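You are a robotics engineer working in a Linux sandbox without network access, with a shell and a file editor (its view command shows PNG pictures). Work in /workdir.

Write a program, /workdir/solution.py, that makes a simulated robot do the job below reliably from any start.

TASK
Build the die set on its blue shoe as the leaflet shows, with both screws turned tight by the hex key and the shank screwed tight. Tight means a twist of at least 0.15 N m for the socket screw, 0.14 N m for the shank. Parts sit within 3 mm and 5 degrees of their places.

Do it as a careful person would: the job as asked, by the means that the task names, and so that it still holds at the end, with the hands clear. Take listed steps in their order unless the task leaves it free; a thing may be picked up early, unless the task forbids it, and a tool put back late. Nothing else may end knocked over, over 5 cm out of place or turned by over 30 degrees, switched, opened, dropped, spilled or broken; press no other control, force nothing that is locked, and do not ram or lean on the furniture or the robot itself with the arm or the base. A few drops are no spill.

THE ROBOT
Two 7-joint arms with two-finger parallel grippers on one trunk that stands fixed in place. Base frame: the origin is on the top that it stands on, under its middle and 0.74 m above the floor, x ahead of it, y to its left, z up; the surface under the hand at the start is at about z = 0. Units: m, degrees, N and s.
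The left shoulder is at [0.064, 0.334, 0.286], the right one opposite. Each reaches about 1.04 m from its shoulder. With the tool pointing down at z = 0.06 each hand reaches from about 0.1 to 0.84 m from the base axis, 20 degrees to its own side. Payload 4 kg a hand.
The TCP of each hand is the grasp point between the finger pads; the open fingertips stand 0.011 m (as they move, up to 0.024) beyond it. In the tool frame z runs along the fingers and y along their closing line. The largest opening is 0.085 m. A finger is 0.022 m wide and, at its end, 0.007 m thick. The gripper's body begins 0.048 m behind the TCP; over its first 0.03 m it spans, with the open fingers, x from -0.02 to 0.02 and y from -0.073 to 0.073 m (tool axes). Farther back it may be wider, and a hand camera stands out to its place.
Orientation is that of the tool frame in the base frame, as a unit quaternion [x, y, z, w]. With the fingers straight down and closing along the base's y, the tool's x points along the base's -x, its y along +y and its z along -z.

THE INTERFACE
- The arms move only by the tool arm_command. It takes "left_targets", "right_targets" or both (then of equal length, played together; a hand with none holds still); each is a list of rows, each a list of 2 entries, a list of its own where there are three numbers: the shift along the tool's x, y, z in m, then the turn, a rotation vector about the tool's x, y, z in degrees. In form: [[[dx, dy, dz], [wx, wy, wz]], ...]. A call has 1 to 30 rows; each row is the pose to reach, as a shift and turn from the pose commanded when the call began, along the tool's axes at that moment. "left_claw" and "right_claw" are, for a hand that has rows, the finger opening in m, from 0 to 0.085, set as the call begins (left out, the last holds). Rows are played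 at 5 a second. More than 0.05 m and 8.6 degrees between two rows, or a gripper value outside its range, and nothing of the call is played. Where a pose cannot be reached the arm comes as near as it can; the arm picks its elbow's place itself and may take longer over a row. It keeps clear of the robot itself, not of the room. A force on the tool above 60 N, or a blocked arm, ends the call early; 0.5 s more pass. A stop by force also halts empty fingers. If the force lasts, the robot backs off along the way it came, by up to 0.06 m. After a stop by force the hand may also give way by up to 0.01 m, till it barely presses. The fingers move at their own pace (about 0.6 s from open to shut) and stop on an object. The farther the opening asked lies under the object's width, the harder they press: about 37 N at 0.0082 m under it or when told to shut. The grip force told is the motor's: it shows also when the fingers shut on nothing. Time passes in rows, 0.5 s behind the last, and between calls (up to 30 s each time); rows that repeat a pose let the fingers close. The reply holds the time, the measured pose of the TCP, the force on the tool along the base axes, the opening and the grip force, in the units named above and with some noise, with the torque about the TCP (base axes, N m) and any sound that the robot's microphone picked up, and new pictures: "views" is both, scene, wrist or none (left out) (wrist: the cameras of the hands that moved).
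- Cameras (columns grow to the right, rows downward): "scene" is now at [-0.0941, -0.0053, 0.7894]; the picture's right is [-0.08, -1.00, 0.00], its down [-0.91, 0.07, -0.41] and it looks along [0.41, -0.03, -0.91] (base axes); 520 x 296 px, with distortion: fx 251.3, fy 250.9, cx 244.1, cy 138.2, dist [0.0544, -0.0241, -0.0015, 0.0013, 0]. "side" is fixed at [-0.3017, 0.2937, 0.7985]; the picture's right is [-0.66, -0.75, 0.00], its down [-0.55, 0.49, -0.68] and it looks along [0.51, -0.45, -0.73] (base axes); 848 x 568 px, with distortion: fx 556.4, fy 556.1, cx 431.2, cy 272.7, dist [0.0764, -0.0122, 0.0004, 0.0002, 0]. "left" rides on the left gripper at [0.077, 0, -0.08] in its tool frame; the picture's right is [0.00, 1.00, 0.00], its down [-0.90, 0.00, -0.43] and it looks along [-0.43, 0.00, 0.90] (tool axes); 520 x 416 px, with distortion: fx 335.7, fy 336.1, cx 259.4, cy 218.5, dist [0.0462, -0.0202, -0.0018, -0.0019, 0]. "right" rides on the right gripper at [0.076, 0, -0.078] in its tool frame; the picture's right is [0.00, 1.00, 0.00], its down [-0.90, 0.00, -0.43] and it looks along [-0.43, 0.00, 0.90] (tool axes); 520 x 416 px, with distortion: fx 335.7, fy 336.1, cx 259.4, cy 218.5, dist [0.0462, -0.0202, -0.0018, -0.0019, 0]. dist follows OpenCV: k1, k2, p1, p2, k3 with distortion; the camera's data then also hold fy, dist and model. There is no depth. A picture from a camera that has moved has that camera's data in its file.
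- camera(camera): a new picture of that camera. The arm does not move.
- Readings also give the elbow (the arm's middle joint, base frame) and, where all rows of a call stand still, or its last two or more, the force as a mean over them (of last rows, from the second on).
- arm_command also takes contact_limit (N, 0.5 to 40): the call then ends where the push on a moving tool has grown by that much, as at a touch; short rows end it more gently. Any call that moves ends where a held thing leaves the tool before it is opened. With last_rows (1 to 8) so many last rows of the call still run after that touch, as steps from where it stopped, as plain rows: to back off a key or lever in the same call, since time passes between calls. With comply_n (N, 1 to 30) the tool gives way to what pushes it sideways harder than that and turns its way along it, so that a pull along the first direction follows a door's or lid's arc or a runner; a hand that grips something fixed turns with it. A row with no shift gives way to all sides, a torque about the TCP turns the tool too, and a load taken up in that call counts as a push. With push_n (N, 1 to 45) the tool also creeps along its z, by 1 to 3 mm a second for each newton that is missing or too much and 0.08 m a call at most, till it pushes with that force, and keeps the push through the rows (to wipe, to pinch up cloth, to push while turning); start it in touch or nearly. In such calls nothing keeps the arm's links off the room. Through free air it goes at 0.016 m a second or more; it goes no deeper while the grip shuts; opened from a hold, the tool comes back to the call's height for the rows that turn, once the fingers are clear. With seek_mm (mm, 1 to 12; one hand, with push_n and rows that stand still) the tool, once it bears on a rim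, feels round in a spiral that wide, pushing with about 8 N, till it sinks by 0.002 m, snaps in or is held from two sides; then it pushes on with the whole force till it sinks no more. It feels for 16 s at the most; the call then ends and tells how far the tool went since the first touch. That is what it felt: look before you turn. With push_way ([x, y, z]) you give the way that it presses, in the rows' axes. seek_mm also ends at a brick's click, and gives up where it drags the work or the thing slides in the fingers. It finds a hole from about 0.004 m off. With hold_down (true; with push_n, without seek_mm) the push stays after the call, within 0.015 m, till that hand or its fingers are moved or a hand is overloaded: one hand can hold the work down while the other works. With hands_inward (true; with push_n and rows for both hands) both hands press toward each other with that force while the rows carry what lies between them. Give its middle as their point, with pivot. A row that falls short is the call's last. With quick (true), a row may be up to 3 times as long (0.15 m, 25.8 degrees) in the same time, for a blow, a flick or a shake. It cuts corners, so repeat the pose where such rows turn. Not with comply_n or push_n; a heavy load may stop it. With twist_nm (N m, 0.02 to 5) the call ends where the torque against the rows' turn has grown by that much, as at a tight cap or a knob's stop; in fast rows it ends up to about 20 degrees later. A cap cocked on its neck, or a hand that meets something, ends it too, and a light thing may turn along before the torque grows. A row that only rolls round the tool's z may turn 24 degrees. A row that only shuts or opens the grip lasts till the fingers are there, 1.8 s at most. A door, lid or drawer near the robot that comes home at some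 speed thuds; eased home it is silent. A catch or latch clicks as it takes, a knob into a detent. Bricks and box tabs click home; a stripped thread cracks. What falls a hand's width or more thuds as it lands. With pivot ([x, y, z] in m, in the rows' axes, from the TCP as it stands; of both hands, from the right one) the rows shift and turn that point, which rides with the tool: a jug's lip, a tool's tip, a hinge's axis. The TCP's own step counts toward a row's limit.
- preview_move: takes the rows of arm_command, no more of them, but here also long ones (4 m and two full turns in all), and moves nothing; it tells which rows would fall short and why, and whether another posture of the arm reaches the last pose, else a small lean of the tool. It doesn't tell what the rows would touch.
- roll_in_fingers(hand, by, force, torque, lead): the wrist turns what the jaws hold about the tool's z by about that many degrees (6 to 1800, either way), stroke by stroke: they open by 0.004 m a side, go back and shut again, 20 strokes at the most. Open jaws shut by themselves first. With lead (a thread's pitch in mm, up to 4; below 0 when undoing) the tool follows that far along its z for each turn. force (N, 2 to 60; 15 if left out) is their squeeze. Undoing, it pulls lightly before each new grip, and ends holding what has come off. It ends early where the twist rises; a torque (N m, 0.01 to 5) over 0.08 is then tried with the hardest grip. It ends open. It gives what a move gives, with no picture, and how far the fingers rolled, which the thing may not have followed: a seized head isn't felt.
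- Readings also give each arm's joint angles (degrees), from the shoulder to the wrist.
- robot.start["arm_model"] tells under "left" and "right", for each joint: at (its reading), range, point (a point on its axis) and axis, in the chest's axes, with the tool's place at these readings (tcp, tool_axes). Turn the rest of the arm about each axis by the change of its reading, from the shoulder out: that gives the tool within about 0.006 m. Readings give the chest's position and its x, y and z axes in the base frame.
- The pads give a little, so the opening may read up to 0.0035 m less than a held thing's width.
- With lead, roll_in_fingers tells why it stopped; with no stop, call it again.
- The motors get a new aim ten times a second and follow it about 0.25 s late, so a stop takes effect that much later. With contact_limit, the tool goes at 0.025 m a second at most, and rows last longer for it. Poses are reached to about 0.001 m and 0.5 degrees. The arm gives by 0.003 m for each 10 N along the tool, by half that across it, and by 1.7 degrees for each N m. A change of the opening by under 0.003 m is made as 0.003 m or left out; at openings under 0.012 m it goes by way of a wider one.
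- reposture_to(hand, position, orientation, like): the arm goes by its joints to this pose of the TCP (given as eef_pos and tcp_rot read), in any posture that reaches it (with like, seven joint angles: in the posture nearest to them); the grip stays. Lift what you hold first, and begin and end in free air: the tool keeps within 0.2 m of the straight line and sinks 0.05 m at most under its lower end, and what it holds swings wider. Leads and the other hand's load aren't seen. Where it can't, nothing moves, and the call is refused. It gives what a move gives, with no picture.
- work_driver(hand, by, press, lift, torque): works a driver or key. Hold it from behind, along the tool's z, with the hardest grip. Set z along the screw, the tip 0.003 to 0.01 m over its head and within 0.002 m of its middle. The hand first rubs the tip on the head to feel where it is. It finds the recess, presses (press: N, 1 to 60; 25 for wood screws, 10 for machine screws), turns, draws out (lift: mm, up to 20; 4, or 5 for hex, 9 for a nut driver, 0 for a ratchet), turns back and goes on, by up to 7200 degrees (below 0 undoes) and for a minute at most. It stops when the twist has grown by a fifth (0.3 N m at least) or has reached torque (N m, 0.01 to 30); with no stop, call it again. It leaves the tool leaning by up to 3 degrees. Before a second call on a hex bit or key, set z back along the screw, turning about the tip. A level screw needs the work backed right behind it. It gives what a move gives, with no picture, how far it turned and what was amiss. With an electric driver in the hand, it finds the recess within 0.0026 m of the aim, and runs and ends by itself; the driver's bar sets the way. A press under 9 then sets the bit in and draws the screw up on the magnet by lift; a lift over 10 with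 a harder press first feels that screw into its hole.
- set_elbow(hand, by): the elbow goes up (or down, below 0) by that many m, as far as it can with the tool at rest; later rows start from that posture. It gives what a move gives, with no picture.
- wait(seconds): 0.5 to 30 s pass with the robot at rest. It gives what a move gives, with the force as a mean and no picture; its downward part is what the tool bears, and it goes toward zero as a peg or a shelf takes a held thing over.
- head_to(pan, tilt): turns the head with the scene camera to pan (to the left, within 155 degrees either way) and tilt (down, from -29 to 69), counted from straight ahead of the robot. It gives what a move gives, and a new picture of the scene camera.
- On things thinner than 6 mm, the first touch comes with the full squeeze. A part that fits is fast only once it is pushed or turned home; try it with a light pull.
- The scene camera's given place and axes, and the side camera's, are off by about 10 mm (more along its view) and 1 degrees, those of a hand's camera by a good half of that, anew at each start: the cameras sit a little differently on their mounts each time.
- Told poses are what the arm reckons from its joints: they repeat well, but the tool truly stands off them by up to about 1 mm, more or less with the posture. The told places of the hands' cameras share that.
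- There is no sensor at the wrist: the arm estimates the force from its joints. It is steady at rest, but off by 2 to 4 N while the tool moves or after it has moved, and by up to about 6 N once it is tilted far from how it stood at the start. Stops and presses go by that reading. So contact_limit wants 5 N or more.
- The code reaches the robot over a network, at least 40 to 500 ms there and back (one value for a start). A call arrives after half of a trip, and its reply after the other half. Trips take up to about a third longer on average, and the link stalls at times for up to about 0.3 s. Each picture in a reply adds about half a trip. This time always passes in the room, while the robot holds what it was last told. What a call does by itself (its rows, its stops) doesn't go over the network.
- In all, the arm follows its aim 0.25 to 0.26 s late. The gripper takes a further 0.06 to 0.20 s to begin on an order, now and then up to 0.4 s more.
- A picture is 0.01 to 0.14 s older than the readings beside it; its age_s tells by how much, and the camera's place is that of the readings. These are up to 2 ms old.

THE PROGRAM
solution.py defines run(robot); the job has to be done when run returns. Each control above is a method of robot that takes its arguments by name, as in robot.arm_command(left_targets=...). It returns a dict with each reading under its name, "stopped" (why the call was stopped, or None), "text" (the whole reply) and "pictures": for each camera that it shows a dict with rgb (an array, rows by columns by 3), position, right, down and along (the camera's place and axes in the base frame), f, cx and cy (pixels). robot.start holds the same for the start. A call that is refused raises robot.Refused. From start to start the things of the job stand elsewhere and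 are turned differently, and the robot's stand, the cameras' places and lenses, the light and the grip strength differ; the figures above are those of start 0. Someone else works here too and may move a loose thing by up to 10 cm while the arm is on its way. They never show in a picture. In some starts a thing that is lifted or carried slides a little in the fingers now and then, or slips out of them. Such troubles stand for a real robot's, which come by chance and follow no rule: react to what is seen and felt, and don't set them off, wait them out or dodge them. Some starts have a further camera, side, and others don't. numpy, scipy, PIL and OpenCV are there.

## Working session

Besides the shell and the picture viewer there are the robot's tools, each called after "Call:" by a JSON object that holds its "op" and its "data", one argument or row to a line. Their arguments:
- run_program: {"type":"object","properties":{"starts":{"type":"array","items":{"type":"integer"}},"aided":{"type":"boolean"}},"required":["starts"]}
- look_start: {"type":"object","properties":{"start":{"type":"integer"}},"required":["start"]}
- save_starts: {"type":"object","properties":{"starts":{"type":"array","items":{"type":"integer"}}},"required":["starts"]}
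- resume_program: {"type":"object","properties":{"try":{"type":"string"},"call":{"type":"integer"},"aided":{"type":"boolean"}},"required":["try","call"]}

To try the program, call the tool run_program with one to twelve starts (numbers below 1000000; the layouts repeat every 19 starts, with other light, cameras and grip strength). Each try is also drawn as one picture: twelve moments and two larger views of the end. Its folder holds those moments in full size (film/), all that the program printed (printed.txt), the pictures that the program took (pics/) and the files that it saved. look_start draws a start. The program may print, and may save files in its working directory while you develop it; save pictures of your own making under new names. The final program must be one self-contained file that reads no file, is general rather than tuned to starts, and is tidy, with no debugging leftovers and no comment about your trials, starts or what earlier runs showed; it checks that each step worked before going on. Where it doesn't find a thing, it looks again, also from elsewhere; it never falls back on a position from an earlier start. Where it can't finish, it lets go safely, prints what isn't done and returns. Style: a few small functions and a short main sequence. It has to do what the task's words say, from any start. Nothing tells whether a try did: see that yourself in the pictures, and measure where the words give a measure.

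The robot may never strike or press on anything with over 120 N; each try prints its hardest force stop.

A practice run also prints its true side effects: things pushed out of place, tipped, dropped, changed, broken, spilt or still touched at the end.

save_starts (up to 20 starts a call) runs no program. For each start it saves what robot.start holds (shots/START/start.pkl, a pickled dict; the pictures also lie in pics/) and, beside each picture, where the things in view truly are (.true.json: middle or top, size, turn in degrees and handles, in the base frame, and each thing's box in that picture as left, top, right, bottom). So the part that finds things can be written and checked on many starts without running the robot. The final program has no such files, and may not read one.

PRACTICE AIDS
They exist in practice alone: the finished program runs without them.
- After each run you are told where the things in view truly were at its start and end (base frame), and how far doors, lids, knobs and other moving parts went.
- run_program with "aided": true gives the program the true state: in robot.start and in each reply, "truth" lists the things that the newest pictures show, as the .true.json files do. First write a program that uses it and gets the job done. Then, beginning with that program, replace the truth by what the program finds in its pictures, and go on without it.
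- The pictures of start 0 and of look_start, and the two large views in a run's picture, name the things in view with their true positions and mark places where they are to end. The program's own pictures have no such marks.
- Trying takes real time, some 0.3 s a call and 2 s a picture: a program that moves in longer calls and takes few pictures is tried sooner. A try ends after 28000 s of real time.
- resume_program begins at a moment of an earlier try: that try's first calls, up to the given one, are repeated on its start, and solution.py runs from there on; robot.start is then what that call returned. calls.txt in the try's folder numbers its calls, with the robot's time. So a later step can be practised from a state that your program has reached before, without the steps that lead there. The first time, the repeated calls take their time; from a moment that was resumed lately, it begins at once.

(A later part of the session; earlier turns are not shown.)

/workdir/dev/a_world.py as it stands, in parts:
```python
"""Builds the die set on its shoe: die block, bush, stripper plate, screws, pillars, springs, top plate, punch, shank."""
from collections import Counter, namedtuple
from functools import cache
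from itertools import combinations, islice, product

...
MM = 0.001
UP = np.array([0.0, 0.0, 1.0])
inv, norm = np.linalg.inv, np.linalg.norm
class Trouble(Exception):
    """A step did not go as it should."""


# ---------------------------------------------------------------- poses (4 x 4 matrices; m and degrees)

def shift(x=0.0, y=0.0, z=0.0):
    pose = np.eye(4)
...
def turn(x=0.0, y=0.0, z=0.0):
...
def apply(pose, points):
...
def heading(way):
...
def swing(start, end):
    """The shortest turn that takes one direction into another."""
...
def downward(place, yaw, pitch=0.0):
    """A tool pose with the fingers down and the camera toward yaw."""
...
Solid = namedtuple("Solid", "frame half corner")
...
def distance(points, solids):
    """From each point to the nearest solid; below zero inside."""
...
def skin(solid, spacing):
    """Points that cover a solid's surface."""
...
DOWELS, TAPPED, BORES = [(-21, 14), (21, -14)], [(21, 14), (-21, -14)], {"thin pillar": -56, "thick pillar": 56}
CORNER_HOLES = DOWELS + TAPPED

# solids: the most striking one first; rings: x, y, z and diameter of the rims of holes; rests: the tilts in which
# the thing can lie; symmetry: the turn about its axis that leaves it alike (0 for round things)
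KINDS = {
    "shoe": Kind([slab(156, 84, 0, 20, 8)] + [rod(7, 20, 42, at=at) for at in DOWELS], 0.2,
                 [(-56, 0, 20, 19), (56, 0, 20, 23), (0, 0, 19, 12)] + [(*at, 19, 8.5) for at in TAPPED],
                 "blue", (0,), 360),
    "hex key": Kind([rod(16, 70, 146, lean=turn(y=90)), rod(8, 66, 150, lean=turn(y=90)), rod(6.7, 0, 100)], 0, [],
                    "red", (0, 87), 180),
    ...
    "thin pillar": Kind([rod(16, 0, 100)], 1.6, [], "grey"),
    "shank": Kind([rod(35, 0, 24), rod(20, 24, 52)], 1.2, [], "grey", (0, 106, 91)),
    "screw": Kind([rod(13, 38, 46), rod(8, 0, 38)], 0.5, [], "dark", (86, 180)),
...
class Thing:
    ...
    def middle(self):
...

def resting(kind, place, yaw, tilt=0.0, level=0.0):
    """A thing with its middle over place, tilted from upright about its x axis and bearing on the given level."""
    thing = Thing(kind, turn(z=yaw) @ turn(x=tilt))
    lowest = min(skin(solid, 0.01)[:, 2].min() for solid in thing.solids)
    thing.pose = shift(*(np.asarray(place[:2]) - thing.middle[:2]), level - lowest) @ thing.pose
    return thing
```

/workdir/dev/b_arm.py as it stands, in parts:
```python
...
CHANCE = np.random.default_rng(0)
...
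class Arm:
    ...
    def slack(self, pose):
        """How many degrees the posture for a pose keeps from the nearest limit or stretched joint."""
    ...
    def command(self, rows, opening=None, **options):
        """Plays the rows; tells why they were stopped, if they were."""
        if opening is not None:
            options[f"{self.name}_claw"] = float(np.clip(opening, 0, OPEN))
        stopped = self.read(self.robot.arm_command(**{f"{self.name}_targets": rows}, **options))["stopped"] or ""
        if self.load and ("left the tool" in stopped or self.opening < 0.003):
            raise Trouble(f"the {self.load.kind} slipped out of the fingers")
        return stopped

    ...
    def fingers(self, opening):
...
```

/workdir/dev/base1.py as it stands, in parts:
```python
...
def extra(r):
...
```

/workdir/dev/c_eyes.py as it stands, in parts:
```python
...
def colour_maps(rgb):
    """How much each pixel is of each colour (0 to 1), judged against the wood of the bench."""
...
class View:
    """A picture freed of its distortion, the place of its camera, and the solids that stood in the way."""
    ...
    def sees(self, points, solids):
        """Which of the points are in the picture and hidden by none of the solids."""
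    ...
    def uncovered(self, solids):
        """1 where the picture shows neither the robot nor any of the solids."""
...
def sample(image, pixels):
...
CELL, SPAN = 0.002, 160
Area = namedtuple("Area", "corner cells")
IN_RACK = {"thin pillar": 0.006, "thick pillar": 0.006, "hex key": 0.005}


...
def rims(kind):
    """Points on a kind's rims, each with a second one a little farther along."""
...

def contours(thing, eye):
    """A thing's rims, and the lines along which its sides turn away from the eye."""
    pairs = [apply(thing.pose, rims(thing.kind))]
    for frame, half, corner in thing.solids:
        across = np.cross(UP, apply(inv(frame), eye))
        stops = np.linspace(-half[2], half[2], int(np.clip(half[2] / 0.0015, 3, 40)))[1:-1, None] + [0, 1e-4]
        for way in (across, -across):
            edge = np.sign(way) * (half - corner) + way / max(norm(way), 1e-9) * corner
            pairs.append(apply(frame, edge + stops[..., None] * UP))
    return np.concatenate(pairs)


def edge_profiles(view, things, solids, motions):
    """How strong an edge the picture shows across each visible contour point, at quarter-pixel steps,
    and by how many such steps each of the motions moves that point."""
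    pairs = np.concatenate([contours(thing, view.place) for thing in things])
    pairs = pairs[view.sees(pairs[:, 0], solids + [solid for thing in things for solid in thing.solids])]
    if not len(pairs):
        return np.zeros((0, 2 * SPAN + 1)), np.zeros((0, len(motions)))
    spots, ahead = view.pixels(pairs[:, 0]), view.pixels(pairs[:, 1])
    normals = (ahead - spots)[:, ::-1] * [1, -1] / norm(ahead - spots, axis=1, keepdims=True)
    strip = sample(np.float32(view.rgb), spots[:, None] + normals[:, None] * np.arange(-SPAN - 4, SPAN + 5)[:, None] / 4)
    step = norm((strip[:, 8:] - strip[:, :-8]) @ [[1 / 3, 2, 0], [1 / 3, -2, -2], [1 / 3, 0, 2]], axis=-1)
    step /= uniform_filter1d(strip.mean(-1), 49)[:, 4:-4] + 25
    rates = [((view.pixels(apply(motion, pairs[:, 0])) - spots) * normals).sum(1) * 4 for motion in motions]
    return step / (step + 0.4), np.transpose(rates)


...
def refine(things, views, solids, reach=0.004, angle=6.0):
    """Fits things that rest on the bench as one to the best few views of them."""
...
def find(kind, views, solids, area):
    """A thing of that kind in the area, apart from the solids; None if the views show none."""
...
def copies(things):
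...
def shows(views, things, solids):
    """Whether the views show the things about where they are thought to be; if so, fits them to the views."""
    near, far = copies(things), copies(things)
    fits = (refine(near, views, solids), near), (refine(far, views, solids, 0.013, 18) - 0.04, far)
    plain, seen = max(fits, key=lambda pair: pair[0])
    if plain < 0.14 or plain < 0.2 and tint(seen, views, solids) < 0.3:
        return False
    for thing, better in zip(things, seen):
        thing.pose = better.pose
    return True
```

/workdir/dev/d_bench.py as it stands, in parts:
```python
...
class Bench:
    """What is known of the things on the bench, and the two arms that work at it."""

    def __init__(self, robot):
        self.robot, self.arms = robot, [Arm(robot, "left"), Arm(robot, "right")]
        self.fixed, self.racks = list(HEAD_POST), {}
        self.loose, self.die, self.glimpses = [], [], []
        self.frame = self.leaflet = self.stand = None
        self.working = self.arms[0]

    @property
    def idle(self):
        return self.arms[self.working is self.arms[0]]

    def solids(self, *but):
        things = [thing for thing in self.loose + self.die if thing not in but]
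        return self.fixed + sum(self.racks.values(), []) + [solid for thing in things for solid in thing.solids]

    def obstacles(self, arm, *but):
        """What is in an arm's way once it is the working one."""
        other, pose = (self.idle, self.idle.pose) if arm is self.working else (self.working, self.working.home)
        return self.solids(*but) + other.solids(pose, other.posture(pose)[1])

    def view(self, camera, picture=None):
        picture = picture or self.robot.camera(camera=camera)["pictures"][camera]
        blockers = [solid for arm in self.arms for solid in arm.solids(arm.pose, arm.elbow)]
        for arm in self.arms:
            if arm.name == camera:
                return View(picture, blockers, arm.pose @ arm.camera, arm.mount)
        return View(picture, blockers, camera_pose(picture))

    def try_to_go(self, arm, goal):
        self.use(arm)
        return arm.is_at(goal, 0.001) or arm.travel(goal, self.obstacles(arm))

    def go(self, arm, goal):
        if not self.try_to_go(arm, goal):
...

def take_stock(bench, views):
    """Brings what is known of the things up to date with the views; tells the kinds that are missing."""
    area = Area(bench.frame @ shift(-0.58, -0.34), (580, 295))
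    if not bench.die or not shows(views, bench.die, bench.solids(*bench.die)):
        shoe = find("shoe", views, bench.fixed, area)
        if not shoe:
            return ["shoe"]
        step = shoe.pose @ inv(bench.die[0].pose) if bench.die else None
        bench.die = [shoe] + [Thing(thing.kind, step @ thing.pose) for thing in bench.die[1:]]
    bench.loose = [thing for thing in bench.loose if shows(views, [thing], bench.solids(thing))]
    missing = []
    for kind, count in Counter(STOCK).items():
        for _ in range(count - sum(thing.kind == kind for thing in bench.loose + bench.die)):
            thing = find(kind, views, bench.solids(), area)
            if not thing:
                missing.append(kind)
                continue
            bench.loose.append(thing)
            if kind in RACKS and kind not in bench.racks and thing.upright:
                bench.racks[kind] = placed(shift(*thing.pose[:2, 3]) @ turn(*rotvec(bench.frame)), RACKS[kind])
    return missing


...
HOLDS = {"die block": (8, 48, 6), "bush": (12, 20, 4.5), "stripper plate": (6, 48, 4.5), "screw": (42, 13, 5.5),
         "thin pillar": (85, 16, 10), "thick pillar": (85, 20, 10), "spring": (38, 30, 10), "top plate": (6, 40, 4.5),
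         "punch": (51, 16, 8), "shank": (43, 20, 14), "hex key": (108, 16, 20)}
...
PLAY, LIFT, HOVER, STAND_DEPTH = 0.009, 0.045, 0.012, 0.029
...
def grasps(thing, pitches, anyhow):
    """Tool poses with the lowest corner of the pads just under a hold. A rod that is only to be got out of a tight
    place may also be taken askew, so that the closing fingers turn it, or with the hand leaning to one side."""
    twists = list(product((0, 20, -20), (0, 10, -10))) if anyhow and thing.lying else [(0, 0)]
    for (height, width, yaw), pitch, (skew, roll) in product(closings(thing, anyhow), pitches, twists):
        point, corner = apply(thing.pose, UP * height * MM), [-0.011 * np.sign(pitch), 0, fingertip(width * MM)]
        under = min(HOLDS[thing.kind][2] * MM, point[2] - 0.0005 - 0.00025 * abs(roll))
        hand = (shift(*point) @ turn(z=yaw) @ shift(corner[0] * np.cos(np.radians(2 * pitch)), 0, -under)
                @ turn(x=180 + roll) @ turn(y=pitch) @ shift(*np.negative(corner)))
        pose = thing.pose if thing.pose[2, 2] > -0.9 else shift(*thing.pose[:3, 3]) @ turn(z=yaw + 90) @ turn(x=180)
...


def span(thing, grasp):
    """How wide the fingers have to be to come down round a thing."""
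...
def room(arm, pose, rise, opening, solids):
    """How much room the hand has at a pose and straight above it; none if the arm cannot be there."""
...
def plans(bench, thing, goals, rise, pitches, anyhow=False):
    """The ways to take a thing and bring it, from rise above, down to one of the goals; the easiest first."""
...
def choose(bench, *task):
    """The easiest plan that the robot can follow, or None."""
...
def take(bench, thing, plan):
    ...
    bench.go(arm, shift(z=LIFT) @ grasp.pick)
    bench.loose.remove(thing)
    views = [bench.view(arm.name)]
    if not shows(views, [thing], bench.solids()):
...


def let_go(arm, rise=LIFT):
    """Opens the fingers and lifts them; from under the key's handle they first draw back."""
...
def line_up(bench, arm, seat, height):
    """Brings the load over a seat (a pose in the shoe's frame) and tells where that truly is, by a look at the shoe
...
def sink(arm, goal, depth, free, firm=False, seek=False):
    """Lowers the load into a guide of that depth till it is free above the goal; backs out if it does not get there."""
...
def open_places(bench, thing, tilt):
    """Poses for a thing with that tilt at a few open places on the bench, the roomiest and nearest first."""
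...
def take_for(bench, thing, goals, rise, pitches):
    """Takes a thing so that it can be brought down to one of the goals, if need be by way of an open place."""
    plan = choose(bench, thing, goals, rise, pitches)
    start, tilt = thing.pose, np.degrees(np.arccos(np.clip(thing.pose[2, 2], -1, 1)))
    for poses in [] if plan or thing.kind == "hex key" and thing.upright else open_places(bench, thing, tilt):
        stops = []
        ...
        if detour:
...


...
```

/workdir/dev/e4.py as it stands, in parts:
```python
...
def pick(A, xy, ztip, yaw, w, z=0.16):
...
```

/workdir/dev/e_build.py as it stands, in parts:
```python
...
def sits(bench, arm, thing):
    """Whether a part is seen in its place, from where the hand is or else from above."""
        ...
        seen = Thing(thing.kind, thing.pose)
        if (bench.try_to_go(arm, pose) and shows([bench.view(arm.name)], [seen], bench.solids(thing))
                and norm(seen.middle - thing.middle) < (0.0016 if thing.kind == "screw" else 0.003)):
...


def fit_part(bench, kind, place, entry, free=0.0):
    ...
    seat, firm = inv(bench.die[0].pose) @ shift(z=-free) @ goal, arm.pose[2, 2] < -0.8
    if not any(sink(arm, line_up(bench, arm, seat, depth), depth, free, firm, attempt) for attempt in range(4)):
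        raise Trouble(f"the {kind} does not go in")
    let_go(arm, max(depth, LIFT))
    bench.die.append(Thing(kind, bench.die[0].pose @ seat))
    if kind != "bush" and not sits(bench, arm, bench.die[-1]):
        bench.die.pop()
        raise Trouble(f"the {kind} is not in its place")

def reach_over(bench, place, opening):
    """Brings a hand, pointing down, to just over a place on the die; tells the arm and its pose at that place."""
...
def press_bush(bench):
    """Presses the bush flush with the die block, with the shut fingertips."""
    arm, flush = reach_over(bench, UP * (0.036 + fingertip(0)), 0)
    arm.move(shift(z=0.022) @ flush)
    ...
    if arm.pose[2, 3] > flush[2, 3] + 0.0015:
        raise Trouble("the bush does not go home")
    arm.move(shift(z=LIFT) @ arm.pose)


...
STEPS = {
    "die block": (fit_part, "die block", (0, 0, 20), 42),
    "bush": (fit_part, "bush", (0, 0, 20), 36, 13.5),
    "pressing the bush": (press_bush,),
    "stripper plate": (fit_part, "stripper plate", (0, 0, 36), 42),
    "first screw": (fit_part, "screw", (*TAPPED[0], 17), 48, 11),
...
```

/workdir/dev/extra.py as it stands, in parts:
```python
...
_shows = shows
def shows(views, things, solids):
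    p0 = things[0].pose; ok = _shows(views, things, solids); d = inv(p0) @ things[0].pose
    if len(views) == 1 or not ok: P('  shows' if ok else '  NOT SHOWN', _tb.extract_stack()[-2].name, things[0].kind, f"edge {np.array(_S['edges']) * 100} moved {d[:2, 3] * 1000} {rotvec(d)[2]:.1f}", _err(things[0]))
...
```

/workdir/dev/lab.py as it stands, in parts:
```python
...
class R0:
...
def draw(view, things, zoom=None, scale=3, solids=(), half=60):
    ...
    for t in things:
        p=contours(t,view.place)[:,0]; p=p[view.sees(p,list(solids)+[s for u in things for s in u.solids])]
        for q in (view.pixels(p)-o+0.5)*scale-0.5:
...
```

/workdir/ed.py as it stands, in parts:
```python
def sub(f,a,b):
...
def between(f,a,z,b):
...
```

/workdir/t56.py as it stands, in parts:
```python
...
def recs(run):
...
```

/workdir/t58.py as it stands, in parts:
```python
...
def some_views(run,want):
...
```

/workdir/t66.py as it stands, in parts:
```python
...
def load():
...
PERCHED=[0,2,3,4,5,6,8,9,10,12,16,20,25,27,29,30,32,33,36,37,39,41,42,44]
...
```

```bash
cd /workdir; mkdir -p old23; cp dev/[a-e]_*.py old23/; cat ed.py; cat > p2.py <<'E'
from ed import *
sub('a','''from collections import Counter, namedtuple
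''','''from collections import Counter, namedtuple
from contextlib import suppress
''')
sub('a','''    """A step did not go as it should."""
''','''    """A step did not go as it should."""


class Slip(Trouble):
    """What the hand held has left the fingers."""
''')
sub('a','"grey", (0, 106, 91)),','"grey", (0, 106, 91, 180)),')
between('a','''    @property
    def upright(self):''','''

def resting(''','''    @property
    def rest(self):
        """Of the tilts in which it can lie on the bench, the nearest to its own."""
        return min(self.shape.rests, key=lambda tilt: abs(np.cos(np.radians(tilt)) - self.pose[2, 2]))

    @property
    def upright(self):
        return self.pose[2, 2] > 0.9 or self.shape.rests == (0,)

    @property
    def lying(self):
        return self.pose[2, 2] > -0.9 and not self.upright

    @property
    def perched(self):
        """Whether it bears on other things."""
        level = 0 if self.lying else IN_RACK.get(self.kind, 0)
        return self.middle[2] > resting(self.kind, (0, 0), 0, self.rest, level).middle[2] + 0.003
''')
sub('a','''CORNER_HOLES = DOWELS + TAPPED
''','''CORNER_HOLES = DOWELS + TAPPED
IN_RACK = {"thin pillar": 0.006, "thick pillar": 0.006, "hex key": 0.005}
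''')
sub('c','''IN_RACK = {"thin pillar": 0.006, "thick pillar": 0.006, "hex key": 0.005}
''','''TONES = np.float32([[1 / 3, 2, 0], [1 / 3, -2, -2], [1 / 3, 0, 2]])
''')
sub('c','@ [[1 / 3, 2, 0], [1 / 3, -2, -2], [1 / 3, 0, 2]], axis=-1)','@ TONES, axis=-1)')
sub('b','raise Trouble(f"the {self.load.kind} slipped','raise Slip(f"the {self.load.kind} slipped')
between('c','def contours(thing, eye):','''

def edge_profiles''','''def contours(kind, eyes, rim_stride=1, side_stride=1):
    """For each of the eyes, a kind's rims and the lines along which its sides turn away (all in its own frame)."""
    pairs = [np.tile(rims(kind)[::rim_stride], (len(eyes), 1, 1, 1))]
    for frame, half, corner in KINDS[kind].solids:
        across = np.cross(UP, apply(inv(frame), eyes))[:, None, None]
        across /= np.maximum(norm(across, axis=-1, keepdims=True), 1e-9)
        stops = np.linspace(-half[2], half[2], int(np.clip(half[2] / 0.0015, 3, 40)))[1:-1:side_stride, None] + [0, 1e-4]
        pairs += [apply(frame, np.sign(way) * (half - corner) + way * corner + stops[..., None] * UP)
                  for way in (across, -across)]
    return np.concatenate(pairs, axis=1)


def visible_contours(view, things, solids):
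    pairs = np.concatenate([apply(thing.pose, contours(thing.kind, apply(inv(thing.pose), [view.place]))[0])
                            for thing in things])
    return pairs[view.sees(pairs[:, 0], solids + [solid for thing in things for solid in thing.solids])]
''')
sub('c','''    pairs = np.concatenate([contours(thing, view.place) for thing in things])
    pairs = pairs[view.sees(pairs[:, 0], solids + [solid for thing in things for solid in thing.solids])]
    if not len(pairs):''','''    pairs = visible_contours(view, things, solids)
    if not len(pairs):''')
open('dev/c_eyes.py','a').write('''

# ---------------------------------------------------------------- finding a thing that has fallen on others

# Each round of the search: how far the poses scatter (in pixels), how many are kept, and how many each one breeds.
ROUNDS = [(4, 600, 20), (3.5, 300, 30), (3, 150, 40), (2, 60, 60), (1.4, 20, 100), (1, 10, 100), (0.7, 1, 1)]
COLOUR_WEIGHT = {"dark": 0.7, "red": 0.5, "brass": 0.5, "grey": 0, "blue": 0}


def strange_edges(view, things, fixed):
    """For each round, how strong an edge the picture shows along each of eight directions, but for known edges."""
    mask, image = view.uncovered(fixed), np.float32(view.rgb)
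    for spot in view.pixels(visible_contours(view, things, fixed)[:, 0]):
        cv2.circle(mask, np.int32(np.rint(spot)).tolist(), 3, 0, -1)
    tones = image @ TONES / (cv2.blur(image.mean(-1), (13, 13)) + 25)[..., None]
    right, down = (cv2.Sobel(tones, -1, *order, scale=0.25) for order in ((1, 0), (0, 1)))
    steps = np.dstack([norm(down * np.cos(angle) - right * np.sin(angle), axis=-1)
                       for angle in np.float32(np.arange(8) * np.pi / 8)])
    steps, mask = steps / (steps + 0.4), mask[..., None].repeat(8, -1)
    steps -= 0.5 * np.roll(steps, 4, -1)
    for blur, *_ in ROUNDS:
        total, share = (cv2.GaussianBlur(each, (0, 0), 3 * blur + 3) for each in (steps * mask, mask))
        yield cv2.GaussianBlur((steps - total / (share + 0.01)) * mask, (0, 0), blur)


def likeness(kind, poses, view, edges, detail):
    """How well a thing in each of the poses matches a view's edges, at about that many points, and its colours."""
    def pixels(points):
        projections = view.projection @ poses
        own = points @ projections[..., :3].transpose(0, 2, 1) + projections[:, None, :, 3]
        return own[..., :2] / np.maximum(own[..., 2:], 0.01)

    shape, stride = KINDS[kind], contours(kind, [UP], 3).shape[1] // detail + 1
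    pairs = contours(kind, inv(poses)[:, :3] @ [*view.place, 1], 3 * stride, stride)
    spots, ahead = pixels(pairs[:, :, 0]), pixels(pairs[:, :, 1])
    ways = np.rint(np.arctan2(*(ahead - spots).T[::-1]).T * 8 / np.pi).astype(int) % 8
    within = np.clip(spots, 0, np.array(view.size) - 1)
    columns, rows = np.moveaxis(np.rint(within).astype(int), -1, 0)
    core = np.concatenate([skin(Solid(frame, half * 0.6, corner * 0.6), 0.01) for frame, half, corner in shape.solids])
    colour = sample(view.colours[shape.colour], pixels(core[::len(core) // 20 + 1])).mean(1)
    return (edges[rows, columns, ways] * (spots == within).all(-1)).mean(1) * (1 - COLOUR_WEIGHT[shape.colour] * (1 - colour))


def tumbled(model, body, solids, place, count):
    """Chance turns and middles of a thing near a place, each let down till its body touches the solids."""
    tilts, cells = np.array([0, *model.shape.rests]), np.arange(-0.2, 0.2, CELL)
    grid = np.stack(np.meshgrid(cells + place[0], cells + place[1], np.arange(0, 0.13, CELL)), -1)
    heights = np.float32((grid[..., 2] * (distance(grid, solids) < 0.0005)).max(-1))
    odds = 0.3 + np.sin(np.radians(tilts))
    angles = CHANCE.normal(0, (999, 17, 12 * bool(model.shape.symmetry)), (count, 3))
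    angles[:, 1] += CHANCE.choice(tilts, count, p=odds / odds.sum())
    turns, offsets = Rotation.from_euler("ZXY", angles, degrees=True), CHANCE.normal(0, 0.055, (count, 2))
    points = body @ turns.as_matrix().transpose(0, 2, 1)
    floors = [sample(heights, part) for part in np.array_split((points[..., :2] + offsets[:, None] + 0.2) / CELL, 20)]
    return turns, np.c_[offsets + place[:2], (np.concatenate(floors) - points[..., 2]).max(1)]


def find_fallen(kind, views, things, fixed, place):
    """A thing of that kind that lies on or leans against what is known near a place; None if the views show none."""
    model = Thing(kind, np.eye(4))
    solids = [solid for solid in fixed + [solid for thing in things for solid in thing.solids]
              if distance(place * [1, 1, 0], [solid]) < 0.2]
    body = np.concatenate([skin(solid, 0.01) for solid in model.solids]) - model.middle
    turns, middles = tumbled(model, body[::len(body) // 60 + 1], solids, place, 150000)
    for (blur, kept, young), *maps in zip(ROUNDS, *(strange_edges(view, things, fixed) for view in views)):
        poses = np.tile(np.eye(4), (len(middles), 1, 1))
        poses[:, :3, :3], poses[:, :3, 3] = turns.as_matrix(), middles - turns.apply(model.middle)
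        scores = np.hstack([[likeness(kind, part, *seen, 50 if blur > 3.5 else 120) for seen in zip(views, maps)]
                            for part in np.array_split(poses, len(poses) // 3000 + 1)])
        scores = 0.7 * scores.mean(0) + 0.3 * scores.min(0)
        parents = np.argsort(-scores)[:kept].repeat(young)
        noise = CHANCE.normal(0, 0.6 * blur * MM, (len(parents), 6))
        noise[::young] = 0
        middles = middles[parents] + noise[:, :3]
        turns = Rotation.from_rotvec(noise[:, 3:] / norm(body, axis=1).max()) * turns[parents]
    thing = Thing(kind, poses[parents[0]])
    touches = distance(np.concatenate([skin(solid, 0.003) for solid in thing.solids]), solids).min() < 0.004
    return thing if scores.max() > 0.035 and touches and thing.perched else None
''')
sub('d','self.frame = self.leaflet = self.stand = None','self.frame = self.leaflet = self.stand = self.handled = None')
sub('d','''def take_stock(bench, views):''','''def look_again(bench, flat, views):
    """Looks closely round the place where a thing was last handled, for it may have fallen on others there.
    Tells that thing or the one found flat on the bench, whichever the views show more plainly."""
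    arm, place = bench.working, bench.handled.middle * [1, 1, 0] + UP * 0.04
    poses = [downward(place, heading(place - arm.shoulder) + spin, -15) @ shift(z=-0.16) for spin in (100, 0, -100, 50, -50)]
    close = list(islice((bench.view(arm.name) for pose in poses if bench.try_to_go(arm, pose)), 3))
    fixed = bench.solids(*bench.loose, *bench.die)
    fallen = len(close) > 1 and find_fallen(bench.handled.kind, close, bench.loose + bench.die, fixed, place)
    plain = [refine([thing], views + close, bench.solids(), 0.001, 1) if thing else 0 for thing in (flat, fallen)]
    return fallen if plain[1] > max(plain[0] - 0.02, 0.17) else flat


def take_stock(bench, views):''')
sub('d','''            thing = find(kind, views, bench.solids(), area)
''','''            thing = find(kind, views, bench.solids(), area)
            if bench.handled and bench.handled.kind == kind:
                thing = look_again(bench, thing, views)
''')
sub('d','''    bench.loose.remove(thing)
    views =''','''    bench.loose.remove(thing)
    bench.handled, views = thing,''')
sub('d','''    twists = list(product((0, 20, -20), (0, 10, -10))) if anyhow and thing.lying else [(0, 0)]
''','''    twists = list(product((0, 20, -20), (0, 10, -10))) if anyhow and thing.lying else [(0, 0)]
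    lean, aloft = swing(UP, thing.pose[:3, 2] if thing.upright else UP), thing.lying and thing.perched
''')
sub('d','''        under = min(HOLDS[thing.kind][2] * MM, point[2] - 0.0005 - 0.00025 * abs(roll))
        hand = (shift(*point) @ turn(z=yaw)''','''        floor = min(width, HOLDS[thing.kind][1]) / 2 * MM if aloft else point[2]
        under = min(HOLDS[thing.kind][2] * MM, floor - 0.0005 - 0.00025 * abs(roll))
        hand = (shift(*point) @ lean @ turn(z=yaw)''')
sub('d','''    plan = choose(bench, thing, goals, rise, pitches)
    start, tilt = thing.pose, np.degrees(np.arccos(np.clip(thing.pose[2, 2], -1, 1)))
    for poses in [] if plan or thing.kind == "hex key" and thing.upright else open_places(bench, thing, tilt):''','''    plan, start = choose(bench, thing, goals, rise, pitches), thing.pose
    for poses in [] if plan or thing.kind == "hex key" and thing.upright else open_places(bench, thing, thing.rest):''')
sub('e','''    if not any(sink(arm, line_up(bench, arm, seat, depth), depth, free, firm, attempt) for attempt in range(4)):
        raise Trouble(f"the {kind} does not go in")
    let_go(arm, max(depth, LIFT))
    bench.die.append(Thing(kind, bench.die[0].pose @ seat))
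    if kind != "bush" and not sits(bench, arm, bench.die[-1]):
''','''    with suppress(Slip):  # from right over its place it may well drop into it
        if not any(sink(arm, line_up(bench, arm, seat, depth), depth, free, firm, attempt) for attempt in range(4)):
            raise Trouble(f"the {kind} does not go in")
    let_go(arm, max(depth, LIFT))
    bench.die.append(Thing(kind, shift(z=free * (kind == "bush")) @ bench.die[0].pose @ seat))
    if not sits(bench, arm, bench.die[-1]):
''')
sub('e','''        raise Trouble("the bush does not go home")
''','''        raise Trouble("the bush does not go home")
    bench.die[-1].pose = bench.die[0].pose @ shift(z=0.02)
''')
E
python3 p2.py; sed -i 's/p=contours(t,view.place)\[:,0\]; p=p\[view.sees(p,list(solids)+\[s for u in things for s in u.solids\])\]/p=visible_contours(view,[t],list(solids)+[s for u in things for s in u.solids])[:,0]/' dev/lab.py; grep -n "visible_contours" dev/lab.py | cut -c1-80; grep -h -A3 "== bush" runs/022_start4*/log.txt | head -0; for r in 44 46 49 54 56 60; do sed -n '/== bush/,/== stripper/p' runs/022_start$r/log.txt | grep -E "contact|push" | tail -4| cut -c1-150; done
```

```text
def sub(f,a,b):
    f='dev/'+{'a':'a_world','b':'b_arm','c':'c_eyes','d':'d_bench','e':'e_build'}.get(f,f)+'.py'
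    s=open(f).read(); assert s.count(a)==1,(f,s.count(a),a); open(f,'w').write(s.replace(a,b))
def between(f,a,z,b):
    f='dev/'+{'a':'a_world','b':'b_arm','c':'c_eyes','d':'d_bench','e':'e_build'}.get(f,f)+'.py'
    s=open(f).read(); assert s.count(a)==1,(f,s.count(a),a); i=s.index(a); j=s.index(z,i+1) if z else len(s); open(f,'w').write(s[:i]+b+s[j:])
39:        p=visible_contours(view,[t],list(solids)+[s for u in things for s in 
[121 189s]   arm_comm r contact=8 z=65.9 F=[0.6 0.7 1.5] w=19.6 load [-0.5  0.4 33.6] tilt 0.2 
[129 199s]   arm_comm r contact=10 z=71.2 F=[-0.4  0.4 -0.1] w=0.0  stopped in row 7 (right hand): the force on the tool changed by as much as was ask
[130 201s]   arm_comm r push_n=45 z=59.9 F=[-8.  -9.8 45.3] w=0.0  
[131 203s]   arm_comm r push_n=5 z=60.0 F=[-0.6 -0.2  4.5] w=0.0  
[122 209s]   arm_comm r contact=8 z=67.6 F=[2.1 1.8 1.3] w=20.2 load [-0.   0.4 33.4] tilt 0.2 
[130 220s]   arm_comm r contact=10 z=72.3 F=[ 0.9 -1.1 -0.1] w=0.0  stopped in row 6 (right hand): the force on the tool changed by as much as was ask
[131 223s]   arm_comm r push_n=45 z=59.1 F=[ -8.1 -14.1  44.1] w=0.0  
[132 224s]   arm_comm r push_n=5 z=59.2 F=[-0.5 -1.1  4.9] w=0.0  
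[121 169s]   arm_comm r contact=8 z=65.1 F=[-1.1  0.   3.3] w=19.5 load [-0.4 -0.1 33.7] tilt 0.1 
[129 178s]   arm_comm r contact=10 z=73.3 F=[-2.3 -0.5  0.9] w=0.0  stopped in row 6 (right hand): the force on the tool changed by as much as was ask
[130 180s]   arm_comm r push_n=45 z=60.0 F=[ -8.6 -14.5  45.3] w=0.0  
[131 182s]   arm_comm r push_n=5 z=60.0 F=[-0.7 -2.   3.1] w=0.0  
[196 294s]   arm_comm r contact=8 z=65.2 F=[2.9 0.4 0.8] w=19.4 load [-0.3 -0.4 34. ] tilt 0.5 
[204 304s]   arm_comm r contact=10 z=73.7 F=[0.3 0.1 0.2] w=0.0  stopped in row 6 (right hand): the force on the tool changed by as much as was asked;
[205 307s]   arm_comm r push_n=45 z=59.5 F=[-8.3 -9.  45.2] w=0.0  
[206 308s]   arm_comm r push_n=5 z=59.6 F=[-0.9 -0.5  4. ] w=0.0  
[130 222s]   arm_comm l contact=8 z=66.2 F=[-0.7 -0.8  0.4] w=19.7 load [-0.  -0.1 34. ] tilt 0.4 
[138 233s]   arm_comm l contact=10 z=71.4 F=[ 1.  -1.9  0.2] w=0.0  stopped in row 7 (left hand): the force on the tool changed by as much as was aske
[139 236s]   arm_comm l push_n=45 z=59.5 F=[-5.3  7.3 46. ] w=0.0  
[140 238s]   arm_comm l push_n=5 z=59.6 F=[-0.1 -0.1  4.2] w=0.0  
[124 223s]   arm_comm l contact=8 z=65.9 F=[-0.4  1.1  0.2] w=20.0 load [-0.5 -0.  33.8] tilt 0.1 
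[132 234s]   arm_comm l contact=10 z=71.4 F=[ 1.  -0.1 -2.5] w=0.0  stopped in row 7 (left hand): the force on the tool changed by as much as was aske
[133 237s]   arm_comm l push_n=45 z=59.7 F=[-7.1 11.6 44. ] w=0.0  
[134 239s]   arm_comm l push_n=5 z=59.9 F=[-1.4  0.7  3.6] w=0.0  
```

```bash
cd /workdir; python3 - <<'E'
from ed import *
sub('e','''    bench.die[-1].pose = bench.die[0].pose @ shift(z=0.02)
''','')
sub('e','''    arm, flush = reach_over(bench, UP * (0.036''','''    bench.die[-1].pose = bench.die[0].pose @ shift(z=0.02)
    arm, flush = reach_over(bench, UP * (0.036''')
E
cat > t72.py <<'E'
from t58 import *
PARTS=[(v[1],v[2],13.5*(v[1]=='bush')) for v in STEPS.values() if v[0] is fit_part]
res={}
def test(v,kind,place,up,solids):
    t=Thing(kind,v.bench.die[0].pose@shift(*np.array(place)*MM)@shift(z=up*MM)); seen=Thing(kind,t.pose)
    ok=shows([v],[seen],solids); d=norm(seen.middle-t.middle); p=refine(copies([seen]),[v],solids,0.001,1)
    return f"{p*100:.0f}"+('*' if ok and d<(0.0016 if kind=='screw' else 0.003) else '')
for d in sorted(glob.glob('runs/022_start*')):
    for v in some_views(d[5:],lambda n,c,k,st:k=='sits' or k=='reach_over' and len(st['die'])==3):
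        b=v.bench; k=len(b.die)-1
        res.setdefault((k-1,'there'),[]).append(test(v,*PARTS[k-1],b.solids(b.die[-1])))
        if k<len(PARTS): res.setdefault((k,'empty'),[]).append(test(v,*PARTS[k],b.solids()))
for (k,w),r in sorted(res.items()): print(PARTS[k][0],w,' '.join(r))
E
timeout 570 python3 t72.py
```

```text
die block there 26* 40* 41* 43* 46* 40* 42* 42* 33* 27* 39* 42*
bush empty 9 22* 19* 18 21* 21 16* 26* 19* 8 19* 24*
bush there 25* 38* 36* 32* 40* 37* 36* 37* 29* 28* 33* 36*
stripper plate empty 16 16 13 12 21 15 24 18 11 11 13 13
stripper plate there 36* 45* 43* 47* 41* 47* 39* 41* 37* 45* 44*
screw empty 9 10 14 28 10 13 20 24 23 16 12
screw there 24* 27* 28* 27* 28* 25* 28* 26* 31* 26* 27*
screw empty 15 0 0 0 21 0 23 0 0 10 21
screw there 26* 29* 29* 29* 28* 26* 23 24* 26* 26*
thin pillar empty 0 4 6 6 1 1 0 4 0 3
thin pillar there 28* 36* 36* 41* 27* 29* 37* 29* 30*
thick pillar empty 0 0 5 0 0 0 0 0 0
thick pillar there 24* 33* 34* 37* 27* 27* 32* 31* 30*
spring empty 2 4 32 4 2 4 3 2 2
spring there 33* 29* 33* 37* 36* 33* 37* 29* 32*
spring empty 0 3 -1 0 0 0 0 0 0
spring there 30* 33* 32* 30* 29* 32* 31* 32* 27*
top plate empty 11 8 7 11 14 14 13 5 11
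top plate there 24* 35* 31* 33* 33* 35* 34* 32* 34*
punch empty 9 17* 19* 16* 18 15 22 19 16*
punch there 22* 36* 33* 32* 26* 26* 35* 28* 36*
shank empty 3 6 7 5 10 6 6 6 7
shank there 21* 23* 30* 27* 32* 29 31* 28* 32* 27* 29* 35* 33* 31 28* 29 31* 33*
```

```bash
cd /workdir; cat > t73.py <<'E'
from t66 import *
S=load(); TRUE=pickle.load(open('drops23_true.pkl','rb'))
def known(i):
    s=S[i]; extra=[]
    for j in range(i):
        if S[j]['run']==s['run']:
            t=Thing(S[j]['kind'],TRUE[j])
            if not any(norm(t.middle-u.middle)<0.01 for u in s['loose']): extra.append(t)
    return s['die']+s['loose']+extra
if __name__=='__main__':
  from t58 import recs
  for i in PERCHED[int(sys.argv[1])::2]:
    s=S[i]; things=known(i); t0=time.time()
    for v in s['V']: v.colours=colour_maps(v.rgb)
    t=find_fallen(s['kind'],s['V'],things,s['fixed'],s['lost']*[1,1,0]+UP*0.04); t1=time.time()
    row=f"{i} {s['kind'][:8]} {t1-t0:.0f}s "+(f"p{refine([t],s['V'],s['fixed']+[x for u in things for x in u.solids],0.001,1)*100:.0f} e{norm(t.middle-s['truth']['centre'])*1000:.0f}" if t else '-')
    t=Thing(s['kind'],TRUE[i])
    if t.pose[2,2]<-0.3 and len(t.shape.solids)==1: t.pose=t.pose@shift(z=t.height)@turn(x=180)
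    b=Bench(R0(pickle.load(open(f"runs/{s['run']}/start.pkl",'rb')))); restore(b,recs(s['run'])[-1][3]); b.die=s['die']; b.loose=things[len(b.die):]+[t]
    b.idle.pose=b.idle.home
    goals=sum(open_places(b,t,t.rest),[])
    for anyhow in (False,True):
        p=next(plans(b,t,goals,LIFT,range(-40,61,10),anyhow),None)
        row+=' | '+(f"w{p[0].grasp.width*1000:.0f} b{p[0].grasp.bother} lean {np.degrees(np.arccos(-p[0].grasp.pick[2,2])):.0f} room {room(p[0].arm,p[0].grasp.pick,LIFT,p[0].opening,b.obstacles(p[0].arm,t))*1000:.1f}" if p else 'no plan')
    print(row,f"perched {t.perched} rest {t.rest} {time.time()-t1:.0f}s",flush=True)
E
export OMP_NUM_THREADS=1 OPENBLAS_NUM_THREADS=1; timeout 575 python3 t73.py 0 > pa.txt 2>&1 & timeout 575 python3 t73.py 1 > pb.txt 2>&1; wait; cat pa.txt pb.txt | sort -n
```

```text
0 die bloc 14s p42 e0 | w60 b5.0 lean 20 room 0.8 | w60 b5.0 lean 22 room 1.3 perched True rest 0 2s
2 screw 15s p19 e9 | w13 b0.0 lean 20 room 1.1 | w46 b5.0 lean 0 room 8.3 perched True rest 86 1s
3 thin pil 18s p21 e30 | w16 b0.0 lean 10 room 34.8 | w16 b0.0 lean 10 room 34.6 perched True rest 0 1s
4 stripper 16s p35 e1 | w48 b0.0 lean 21 room 11.5 | w48 b0.0 lean 21 room 11.1 perched True rest 0 1s
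5 bush 12s p34 e1 | w20 b0.0 lean 1 room 7.1 | w20 b0.0 lean 1 room 6.9 perched True rest 0 1s
6 stripper 13s p36 e0 | w60 b5.0 lean 16 room 8.5 | w60 b5.0 lean 16 room 7.1 perched True rest 0 1s
8 stripper 14s p32 e0 | w60 b5.0 lean 5 room 7.2 | w48 b0.0 lean 17 room 7.7 perched True rest 0 1s
9 screw 15s p23 e2 | w13 b0.0 lean 30 room 8.2 | w13 b0.0 lean 30 room 9.3 perched True rest 86 23s
10 hex key 21s p18 e1 | w6 b5.0 lean 20 room 8.0 | w7 b15.0 lean 40 room 10.2 perched True rest 87 6s
12 stripper 12s p40 e1 | w60 b5.0 lean 8 room 13.9 | w60 b5.0 lean 8 room 12.6 perched True rest 0 0s
16 screw 15s p28 e1 | w13 b0.0 lean 10 room 2.5 | w13 b0.0 lean 10 room 2.7 perched True rest 86 15s
20 screw 17s p25 e0 | no plan | no plan perched True rest 86 0s
25 bush 13s p28 e1 | w20 b0.0 lean 2 room 6.1 | w20 b0.0 lean 2 room 6.2 perched True rest 0 1s
27 hex key 19s p27 e2 | w6 b5.0 lean 30 room 3.8 | w7 b5.0 lean 10 room 10.1 perched True rest 87 1s
29 shank 14s p29 e1 | w20 b0.0 lean 1 room 14.3 | w20 b0.0 lean 1 room 14.2 perched True rest 0 1s
30 thick pi 16s p24 e1 | w20 b0.0 lean 0 room 2.6 | w20 b0.0 lean 0 room 7.9 perched True rest 90 1s
32 screw 15s p28 e3 | w13 b0.0 lean 29 room 16.8 | w13 b0.0 lean 29 room 16.8 perched True rest 86 21s
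33 top plat 15s p27 e1 | w40 b0.0 lean 20 room 7.2 | w40 b0.0 lean 20 room 6.7 perched True rest 0 1s
36 punch 11s p20 e2 | w16 b0.0 lean 10 room 11.9 | w16 b0.0 lean 10 room 12.0 perched True rest 86 1s
37 punch 12s p28 e1 | w16 b0.0 lean 1 room 22.7 | w16 b0.0 lean 1 room 22.5 perched True rest 0 1s
39 screw 15s p16 e16 | no plan | no plan perched True rest 86 4s
41 die bloc 12s p34 e1 | w60 b5.0 lean 8 room 4.5 | w60 b5.0 lean 12 room 3.5 perched True rest 0 2s
42 punch 15s p23 e1 | w16 b0.0 lean 10 room 4.5 | w16 b0.0 lean 10 room 4.3 perched True rest 86 16s
44 top plat 15s p27 e1 | no plan | no plan perched True rest 0 2s
```

```bash
cd /workdir; cat > t74.py <<'E'
from t58 import *
PARTS=[(v[1],v[2],13.5*(v[1]=='bush')) for v in STEPS.values() if v[0] is fit_part]
res={}; ROUNDS=ROUNDS[-1:]
def test(v,kind,place,up,things):
    solids=v.bench.solids(*v.bench.die)+[s for t in things for s in t.solids]
    t=Thing(kind,v.bench.die[0].pose@shift(*np.array(place)*MM)@shift(z=up*MM)); seen=Thing(kind,t.pose)
    ok=shows([v],[seen],solids); d=norm(seen.middle-t.middle)
    w=View.__new__(View); w.__dict__=dict(v.__dict__); e=next(strange_edges(v,things,[]))
    pairs=visible_contours(v,[seen],solids); spots,ahead=v.pixels(pairs[:,0]),v.pixels(pairs[:,1])
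    ways=np.rint(np.arctan2(*(ahead-spots).T[::-1])*8/np.pi).astype(int)%8; c,r=np.rint(spots).astype(int).T
    top=skin(seen.solids[0],0.002); top=top[top[:,2]>top[:,2].max()-0.0005]; top=top[v.sees(top,solids)]
    return f"{likeness(kind,seen.pose[None],v,e,120)[0]*1000:.0f}/{e[r.clip(0,415),c.clip(0,519),ways].mean()*1000 if len(r) else 0:.0f}"+('*' if ok and d<(0.0016 if kind=='screw' else 0.003) else '')
for d in sorted(glob.glob('runs/02[12]_start*'))[int(sys.argv[1])::2]:
    for v in some_views(d[5:],lambda n,c,k,st:k=='sits' or k=='reach_over' and len(st['die'])==3):
        b=v.bench; k=len(b.die)-1
        res.setdefault((k-1,'there'),[]).append(test(v,*PARTS[k-1],b.die[:-1]))
        if k in (1,3,4,5,11): res.setdefault((k,'empty'),[]).append(test(v,*PARTS[k],b.die))
for (k,w),r in sorted(res.items()): print(f'{k:02}',PARTS[k][0],w,' '.join(r))
E
export OMP_NUM_THREADS=1 OPENBLAS_NUM_THREADS=1; timeout 570 python3 t74.py 0 > pa.txt 2>&1 & timeout 570 python3 t74.py 1 > pb.txt 2>&1; wait; cat pa.txt pb.txt | grep -v Warn | sort
```

```text
00 die block there 55/69* 64/80* 64/83* 66/88* 71/94* 60/76* 48/58* 67/87* 69/89* 65/87* 57/74* 77/102*
00 die block there 62/79* 61/82* 68/89* 69/89* 64/83* 74/91* 71/92* 68/90* 64/78* 74/101* 48/59* 79/103*
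01 bush empty 16/1 52/42* 26/24* 29/33* 28/31 23/25* 11/1 26/25* 29/23* 24/25* 22/24* 35/27*
01 bush empty 20/7 20/14 21/16* 33/33* 24/30* 29/32 40/36* 30/33 19/19 51/44* 21/7 45/37*
01 bush there 40/57* 49/64* 56/70* 46/61* 48/62* 34/48* 45/50* 42/46* 31/43* 43/51*
01 bush there 47/61* 50/61* 47/55* 39/54* 32/42* 40/53* 43/53* 43/54* 36/52* 32/40* 37/50*
02 stripper plate there 61/75* 79/93* 77/98* 75/90* 74/95* 77/92* 67/81* 65/77* 65/79*
02 stripper plate there 67/82* 75/94* 69/88* 63/78* 65/80* 71/92* 68/85* 71/90* 60/71* 68/84*
03 screw empty 2/19 8/16 0/-0 4/24 1/5 6/5 4/11 2/18 0/5
03 screw empty 3/3 -0/5 0/2 4/20 -0/-1 6/13 4/23 1/-3 3/17 4/18
03 screw there 12/69* 16/68* 22/57* 16/67* 14/71* 15/74* 15/71* 13/70* 16/75*
03 screw there 17/73* 13/67* 19/64* 11/67* 11/63* 18/82* 10/52* 8/53* 15/75*
04 screw empty 0/0 0/0 0/0 0/5 0/0 0/-5 0/1 0/0 1/5
04 screw empty 1/15 0/0 -0/-1 0/0 0/0 1/18 4/22 0/0 1/19
04 screw there 27/80* 15/64* 24/74* 19/71* 19/63* 14/59* 12/21 12/62* 11/55*
04 screw there 32/96* 18/69* 24/77* 16/72* 18/83* 12/60* 6/59*
05 thin pillar empty -0/-8 0/-0 11/-1 10/14 20/-11 -0/-1 0/0 13/-5 -0/-3
05 thin pillar empty 1/28 18/-11 -0/-1 6/1 5/2 -2/-8 -0/-1
05 thin pillar there 32/40* 44/55* 48/66* 41/53* 38/45* 41/50* 38/49*
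05 thin pillar there 57/73* 39/48* 60/77* 68/87* 41/47* 44/51*
06 thick pillar there 36/42* 49/64* 43/49* 56/75* 45/59* 52/68* 51/69*
06 thick pillar there 38/47* 42/55* 47/59* 56/71* 53/62* 52/66*
07 spring there 119/108* 115/114* 119/121* 61/185* 106/92* 98/95*
07 spring there 119/122* 105/95* 126/126* 127/121* 116/159* 109/105* 113/113*
08 spring there 101/107* 101/97* 111/96* 112/110* 108/99* 98/95* 104/95*
08 spring there 113/105* 96/110* 118/112* 109/100* 92/93* 109/110*
09 top plate there 55/68* 48/64* 56/77* 54/73* 76/84* 57/77*
09 top plate there 59/72* 54/71* 61/80* 61/79* 59/81* 56/72* 60/80*
10 punch there 19/43* 7/32* 18/41* 20/47* 5/30* 12/41*
10 punch there 9/31* 12/42* 20/44* 16/51* 15/37* 11/45* 17/49*
11 shank empty 3/3 5/5 3/2 6/4 2/-0 4/3
11 shank empty 4/3 5/3 7/7 4/2 11/8 2/2 4/4
11 shank there 54/61* 50/56* 59/68* 55/61 52/66* 48/61 66/79* 62/68* 66/81* 62/70* 68/76* 49/61 64/75* 54/67*
11 shank there 64/75* 52/61* 51/59* 44/53* 71/77* 67/69 72/76* 65/71* 54/66* 71/82* 57/66* 55/63
```

```bash
cd /workdir; python3 - <<'E'
from ed import *
sub('e','Thing(kind, shift(z=free * (kind == "bush")) @ bench.die[0].pose @ seat)','Thing(kind, bench.die[0].pose @ seat)')
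sub('e','(fit_part, "bush", (0, 0, 20), 36, 13.5)','(fit_part, "bush", (0, 0, 33), 36, 0.5)')
sub('e','shows([bench.view(arm.name)], [seen], bench.solids(thing))','shows([bench.view(arm.name)], [seen], bench.solids(thing), 0.2)')
sub('c','def shows(views, things, solids):','def shows(views, things, solids, least=0.14):')
sub('c','if plain < 0.14 or','if plain < least or')
E
sed -i 's/^def shows(views, things, solids):/def shows(views, things, solids, *more):/; s/ok = _shows(views, things, solids)/ok = _shows(views, things, solids, *more)/' dev/extra_plain.py; cp dev/extra_plain.py dev/extra.py
cat > t75.py <<'E'
from t73 import *
from t58 import recs
for i in (20,44):
    s=S[i]; things=known(i); t=Thing(s['kind'],TRUE[i])
    b=Bench(R0(pickle.load(open(f"runs/{s['run']}/start.pkl",'rb')))); restore(b,recs(s['run'])[-1][3]); b.die=s['die']; b.loose=things[len(b.die):]+[t]
    b.idle.pose=b.idle.home
    goals=sum(open_places(b,t,t.rest),[]); print(len(goals),t.middle,[(u.kind,round(distance(t.middle,u.solids)*1000)) for u in things if distance(t.middle,u.solids)<0.05])
    for g in list(grasps(t,range(-40,61,20),False)):
        print(round(g.width*1000),g.pick[:3,2],(goals[0]@inv(g.grip))[2,2].round(2),[(round(a.slack(g.pick)),round(room(a,g.pick,LIFT,span(t,g)+PLAY,b.obstacles(a,t))*1000,1)) for a in b.arms])
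E
python3 t75.py
```

```text
72 [ 0.264 -0.033  0.015] [('shoe', 19), ('die block', 38), ('stripper plate', 43)]
13 [ 0.632  0.119 -0.766] 0.94 [(28, np.float64(-15.0)), (1, 0.0)]
13 [ 0.336  0.063 -0.94 ] 1.0 [(20, np.float64(20.8)), (6, np.float64(20.8))]
13 [-0.  0. -1.] 0.94 [(18, np.float64(21.9)), (10, np.float64(21.9))]
13 [-0.336 -0.063 -0.94 ] 0.77 [(28, np.float64(15.2)), (11, np.float64(15.2))]
13 [-0.632 -0.119 -0.766] 0.51 [(15, np.float64(-2.4)), (5, np.float64(-2.4))]
13 [-0.851 -0.161 -0.5  ] 0.18 [(10, np.float64(-8.0)), (3, np.float64(-8.0))]
13 [-0.632 -0.119 -0.766] 0.51 [(48, np.float64(2.8)), (43, np.float64(2.8))]
13 [-0.336 -0.063 -0.94 ] 0.77 [(34, np.float64(15.2)), (34, np.float64(15.2))]
13 [ 0. -0. -1.] 0.94 [(18, np.float64(21.9)), (10, np.float64(21.9))]
13 [ 0.336  0.063 -0.94 ] 1.0 [(20, np.float64(20.8)), (6, np.float64(20.8))]
13 [ 0.632  0.119 -0.766] 0.94 [(11, np.float64(-15.0)), (1, 0.0)]
13 [ 0.851  0.161 -0.5  ] 0.76 [(-1, 0.0), (5, np.float64(-73.0))]
72 [ 0.332 -0.178  0.031] [('shoe', 11), ('screw', 32), ('die block', 48), ('punch', 30)]
40 [-0.251  0.755 -0.606] -0.77 [(-26, 0.0), (21, np.float64(-7.8))]
40 [-0.148  0.521 -0.841] -0.94 [(-15, 0.0), (12, np.float64(-4.4))]
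40 [-0.027  0.224 -0.974] -1.0 [(38, np.float64(-4.4)), (8, np.float64(-4.4))]
40 [ 0.097 -0.1   -0.99 ] -0.94 [(28, np.float64(-2.1)), (9, np.float64(-2.1))]
40 [ 0.209 -0.412 -0.887] -0.77 [(-9, 0.0), (7, np.float64(-3.3))]
40 [ 0.297 -0.674 -0.677] -0.5 [(-52, 0.0), (-2, 0.0)]
40 [ 0.209 -0.412 -0.887] -0.77 [(-9, 0.0), (18, np.float64(-3.3))]
40 [ 0.097 -0.1   -0.99 ] -0.94 [(-9, 0.0), (9, np.float64(-2.1))]
40 [-0.027  0.224 -0.974] -1.0 [(-9, 0.0), (8, np.float64(-4.4))]
40 [-0.148  0.521 -0.841] -0.94 [(-15, 0.0), (-1, 0.0)]
40 [-0.251  0.755 -0.606] -0.77 [(-26, 0.0), (-10, 0.0)]
40 [-0.324  0.898 -0.298] -0.5 [(-39, 0.0), (-10, 0.0)]
```

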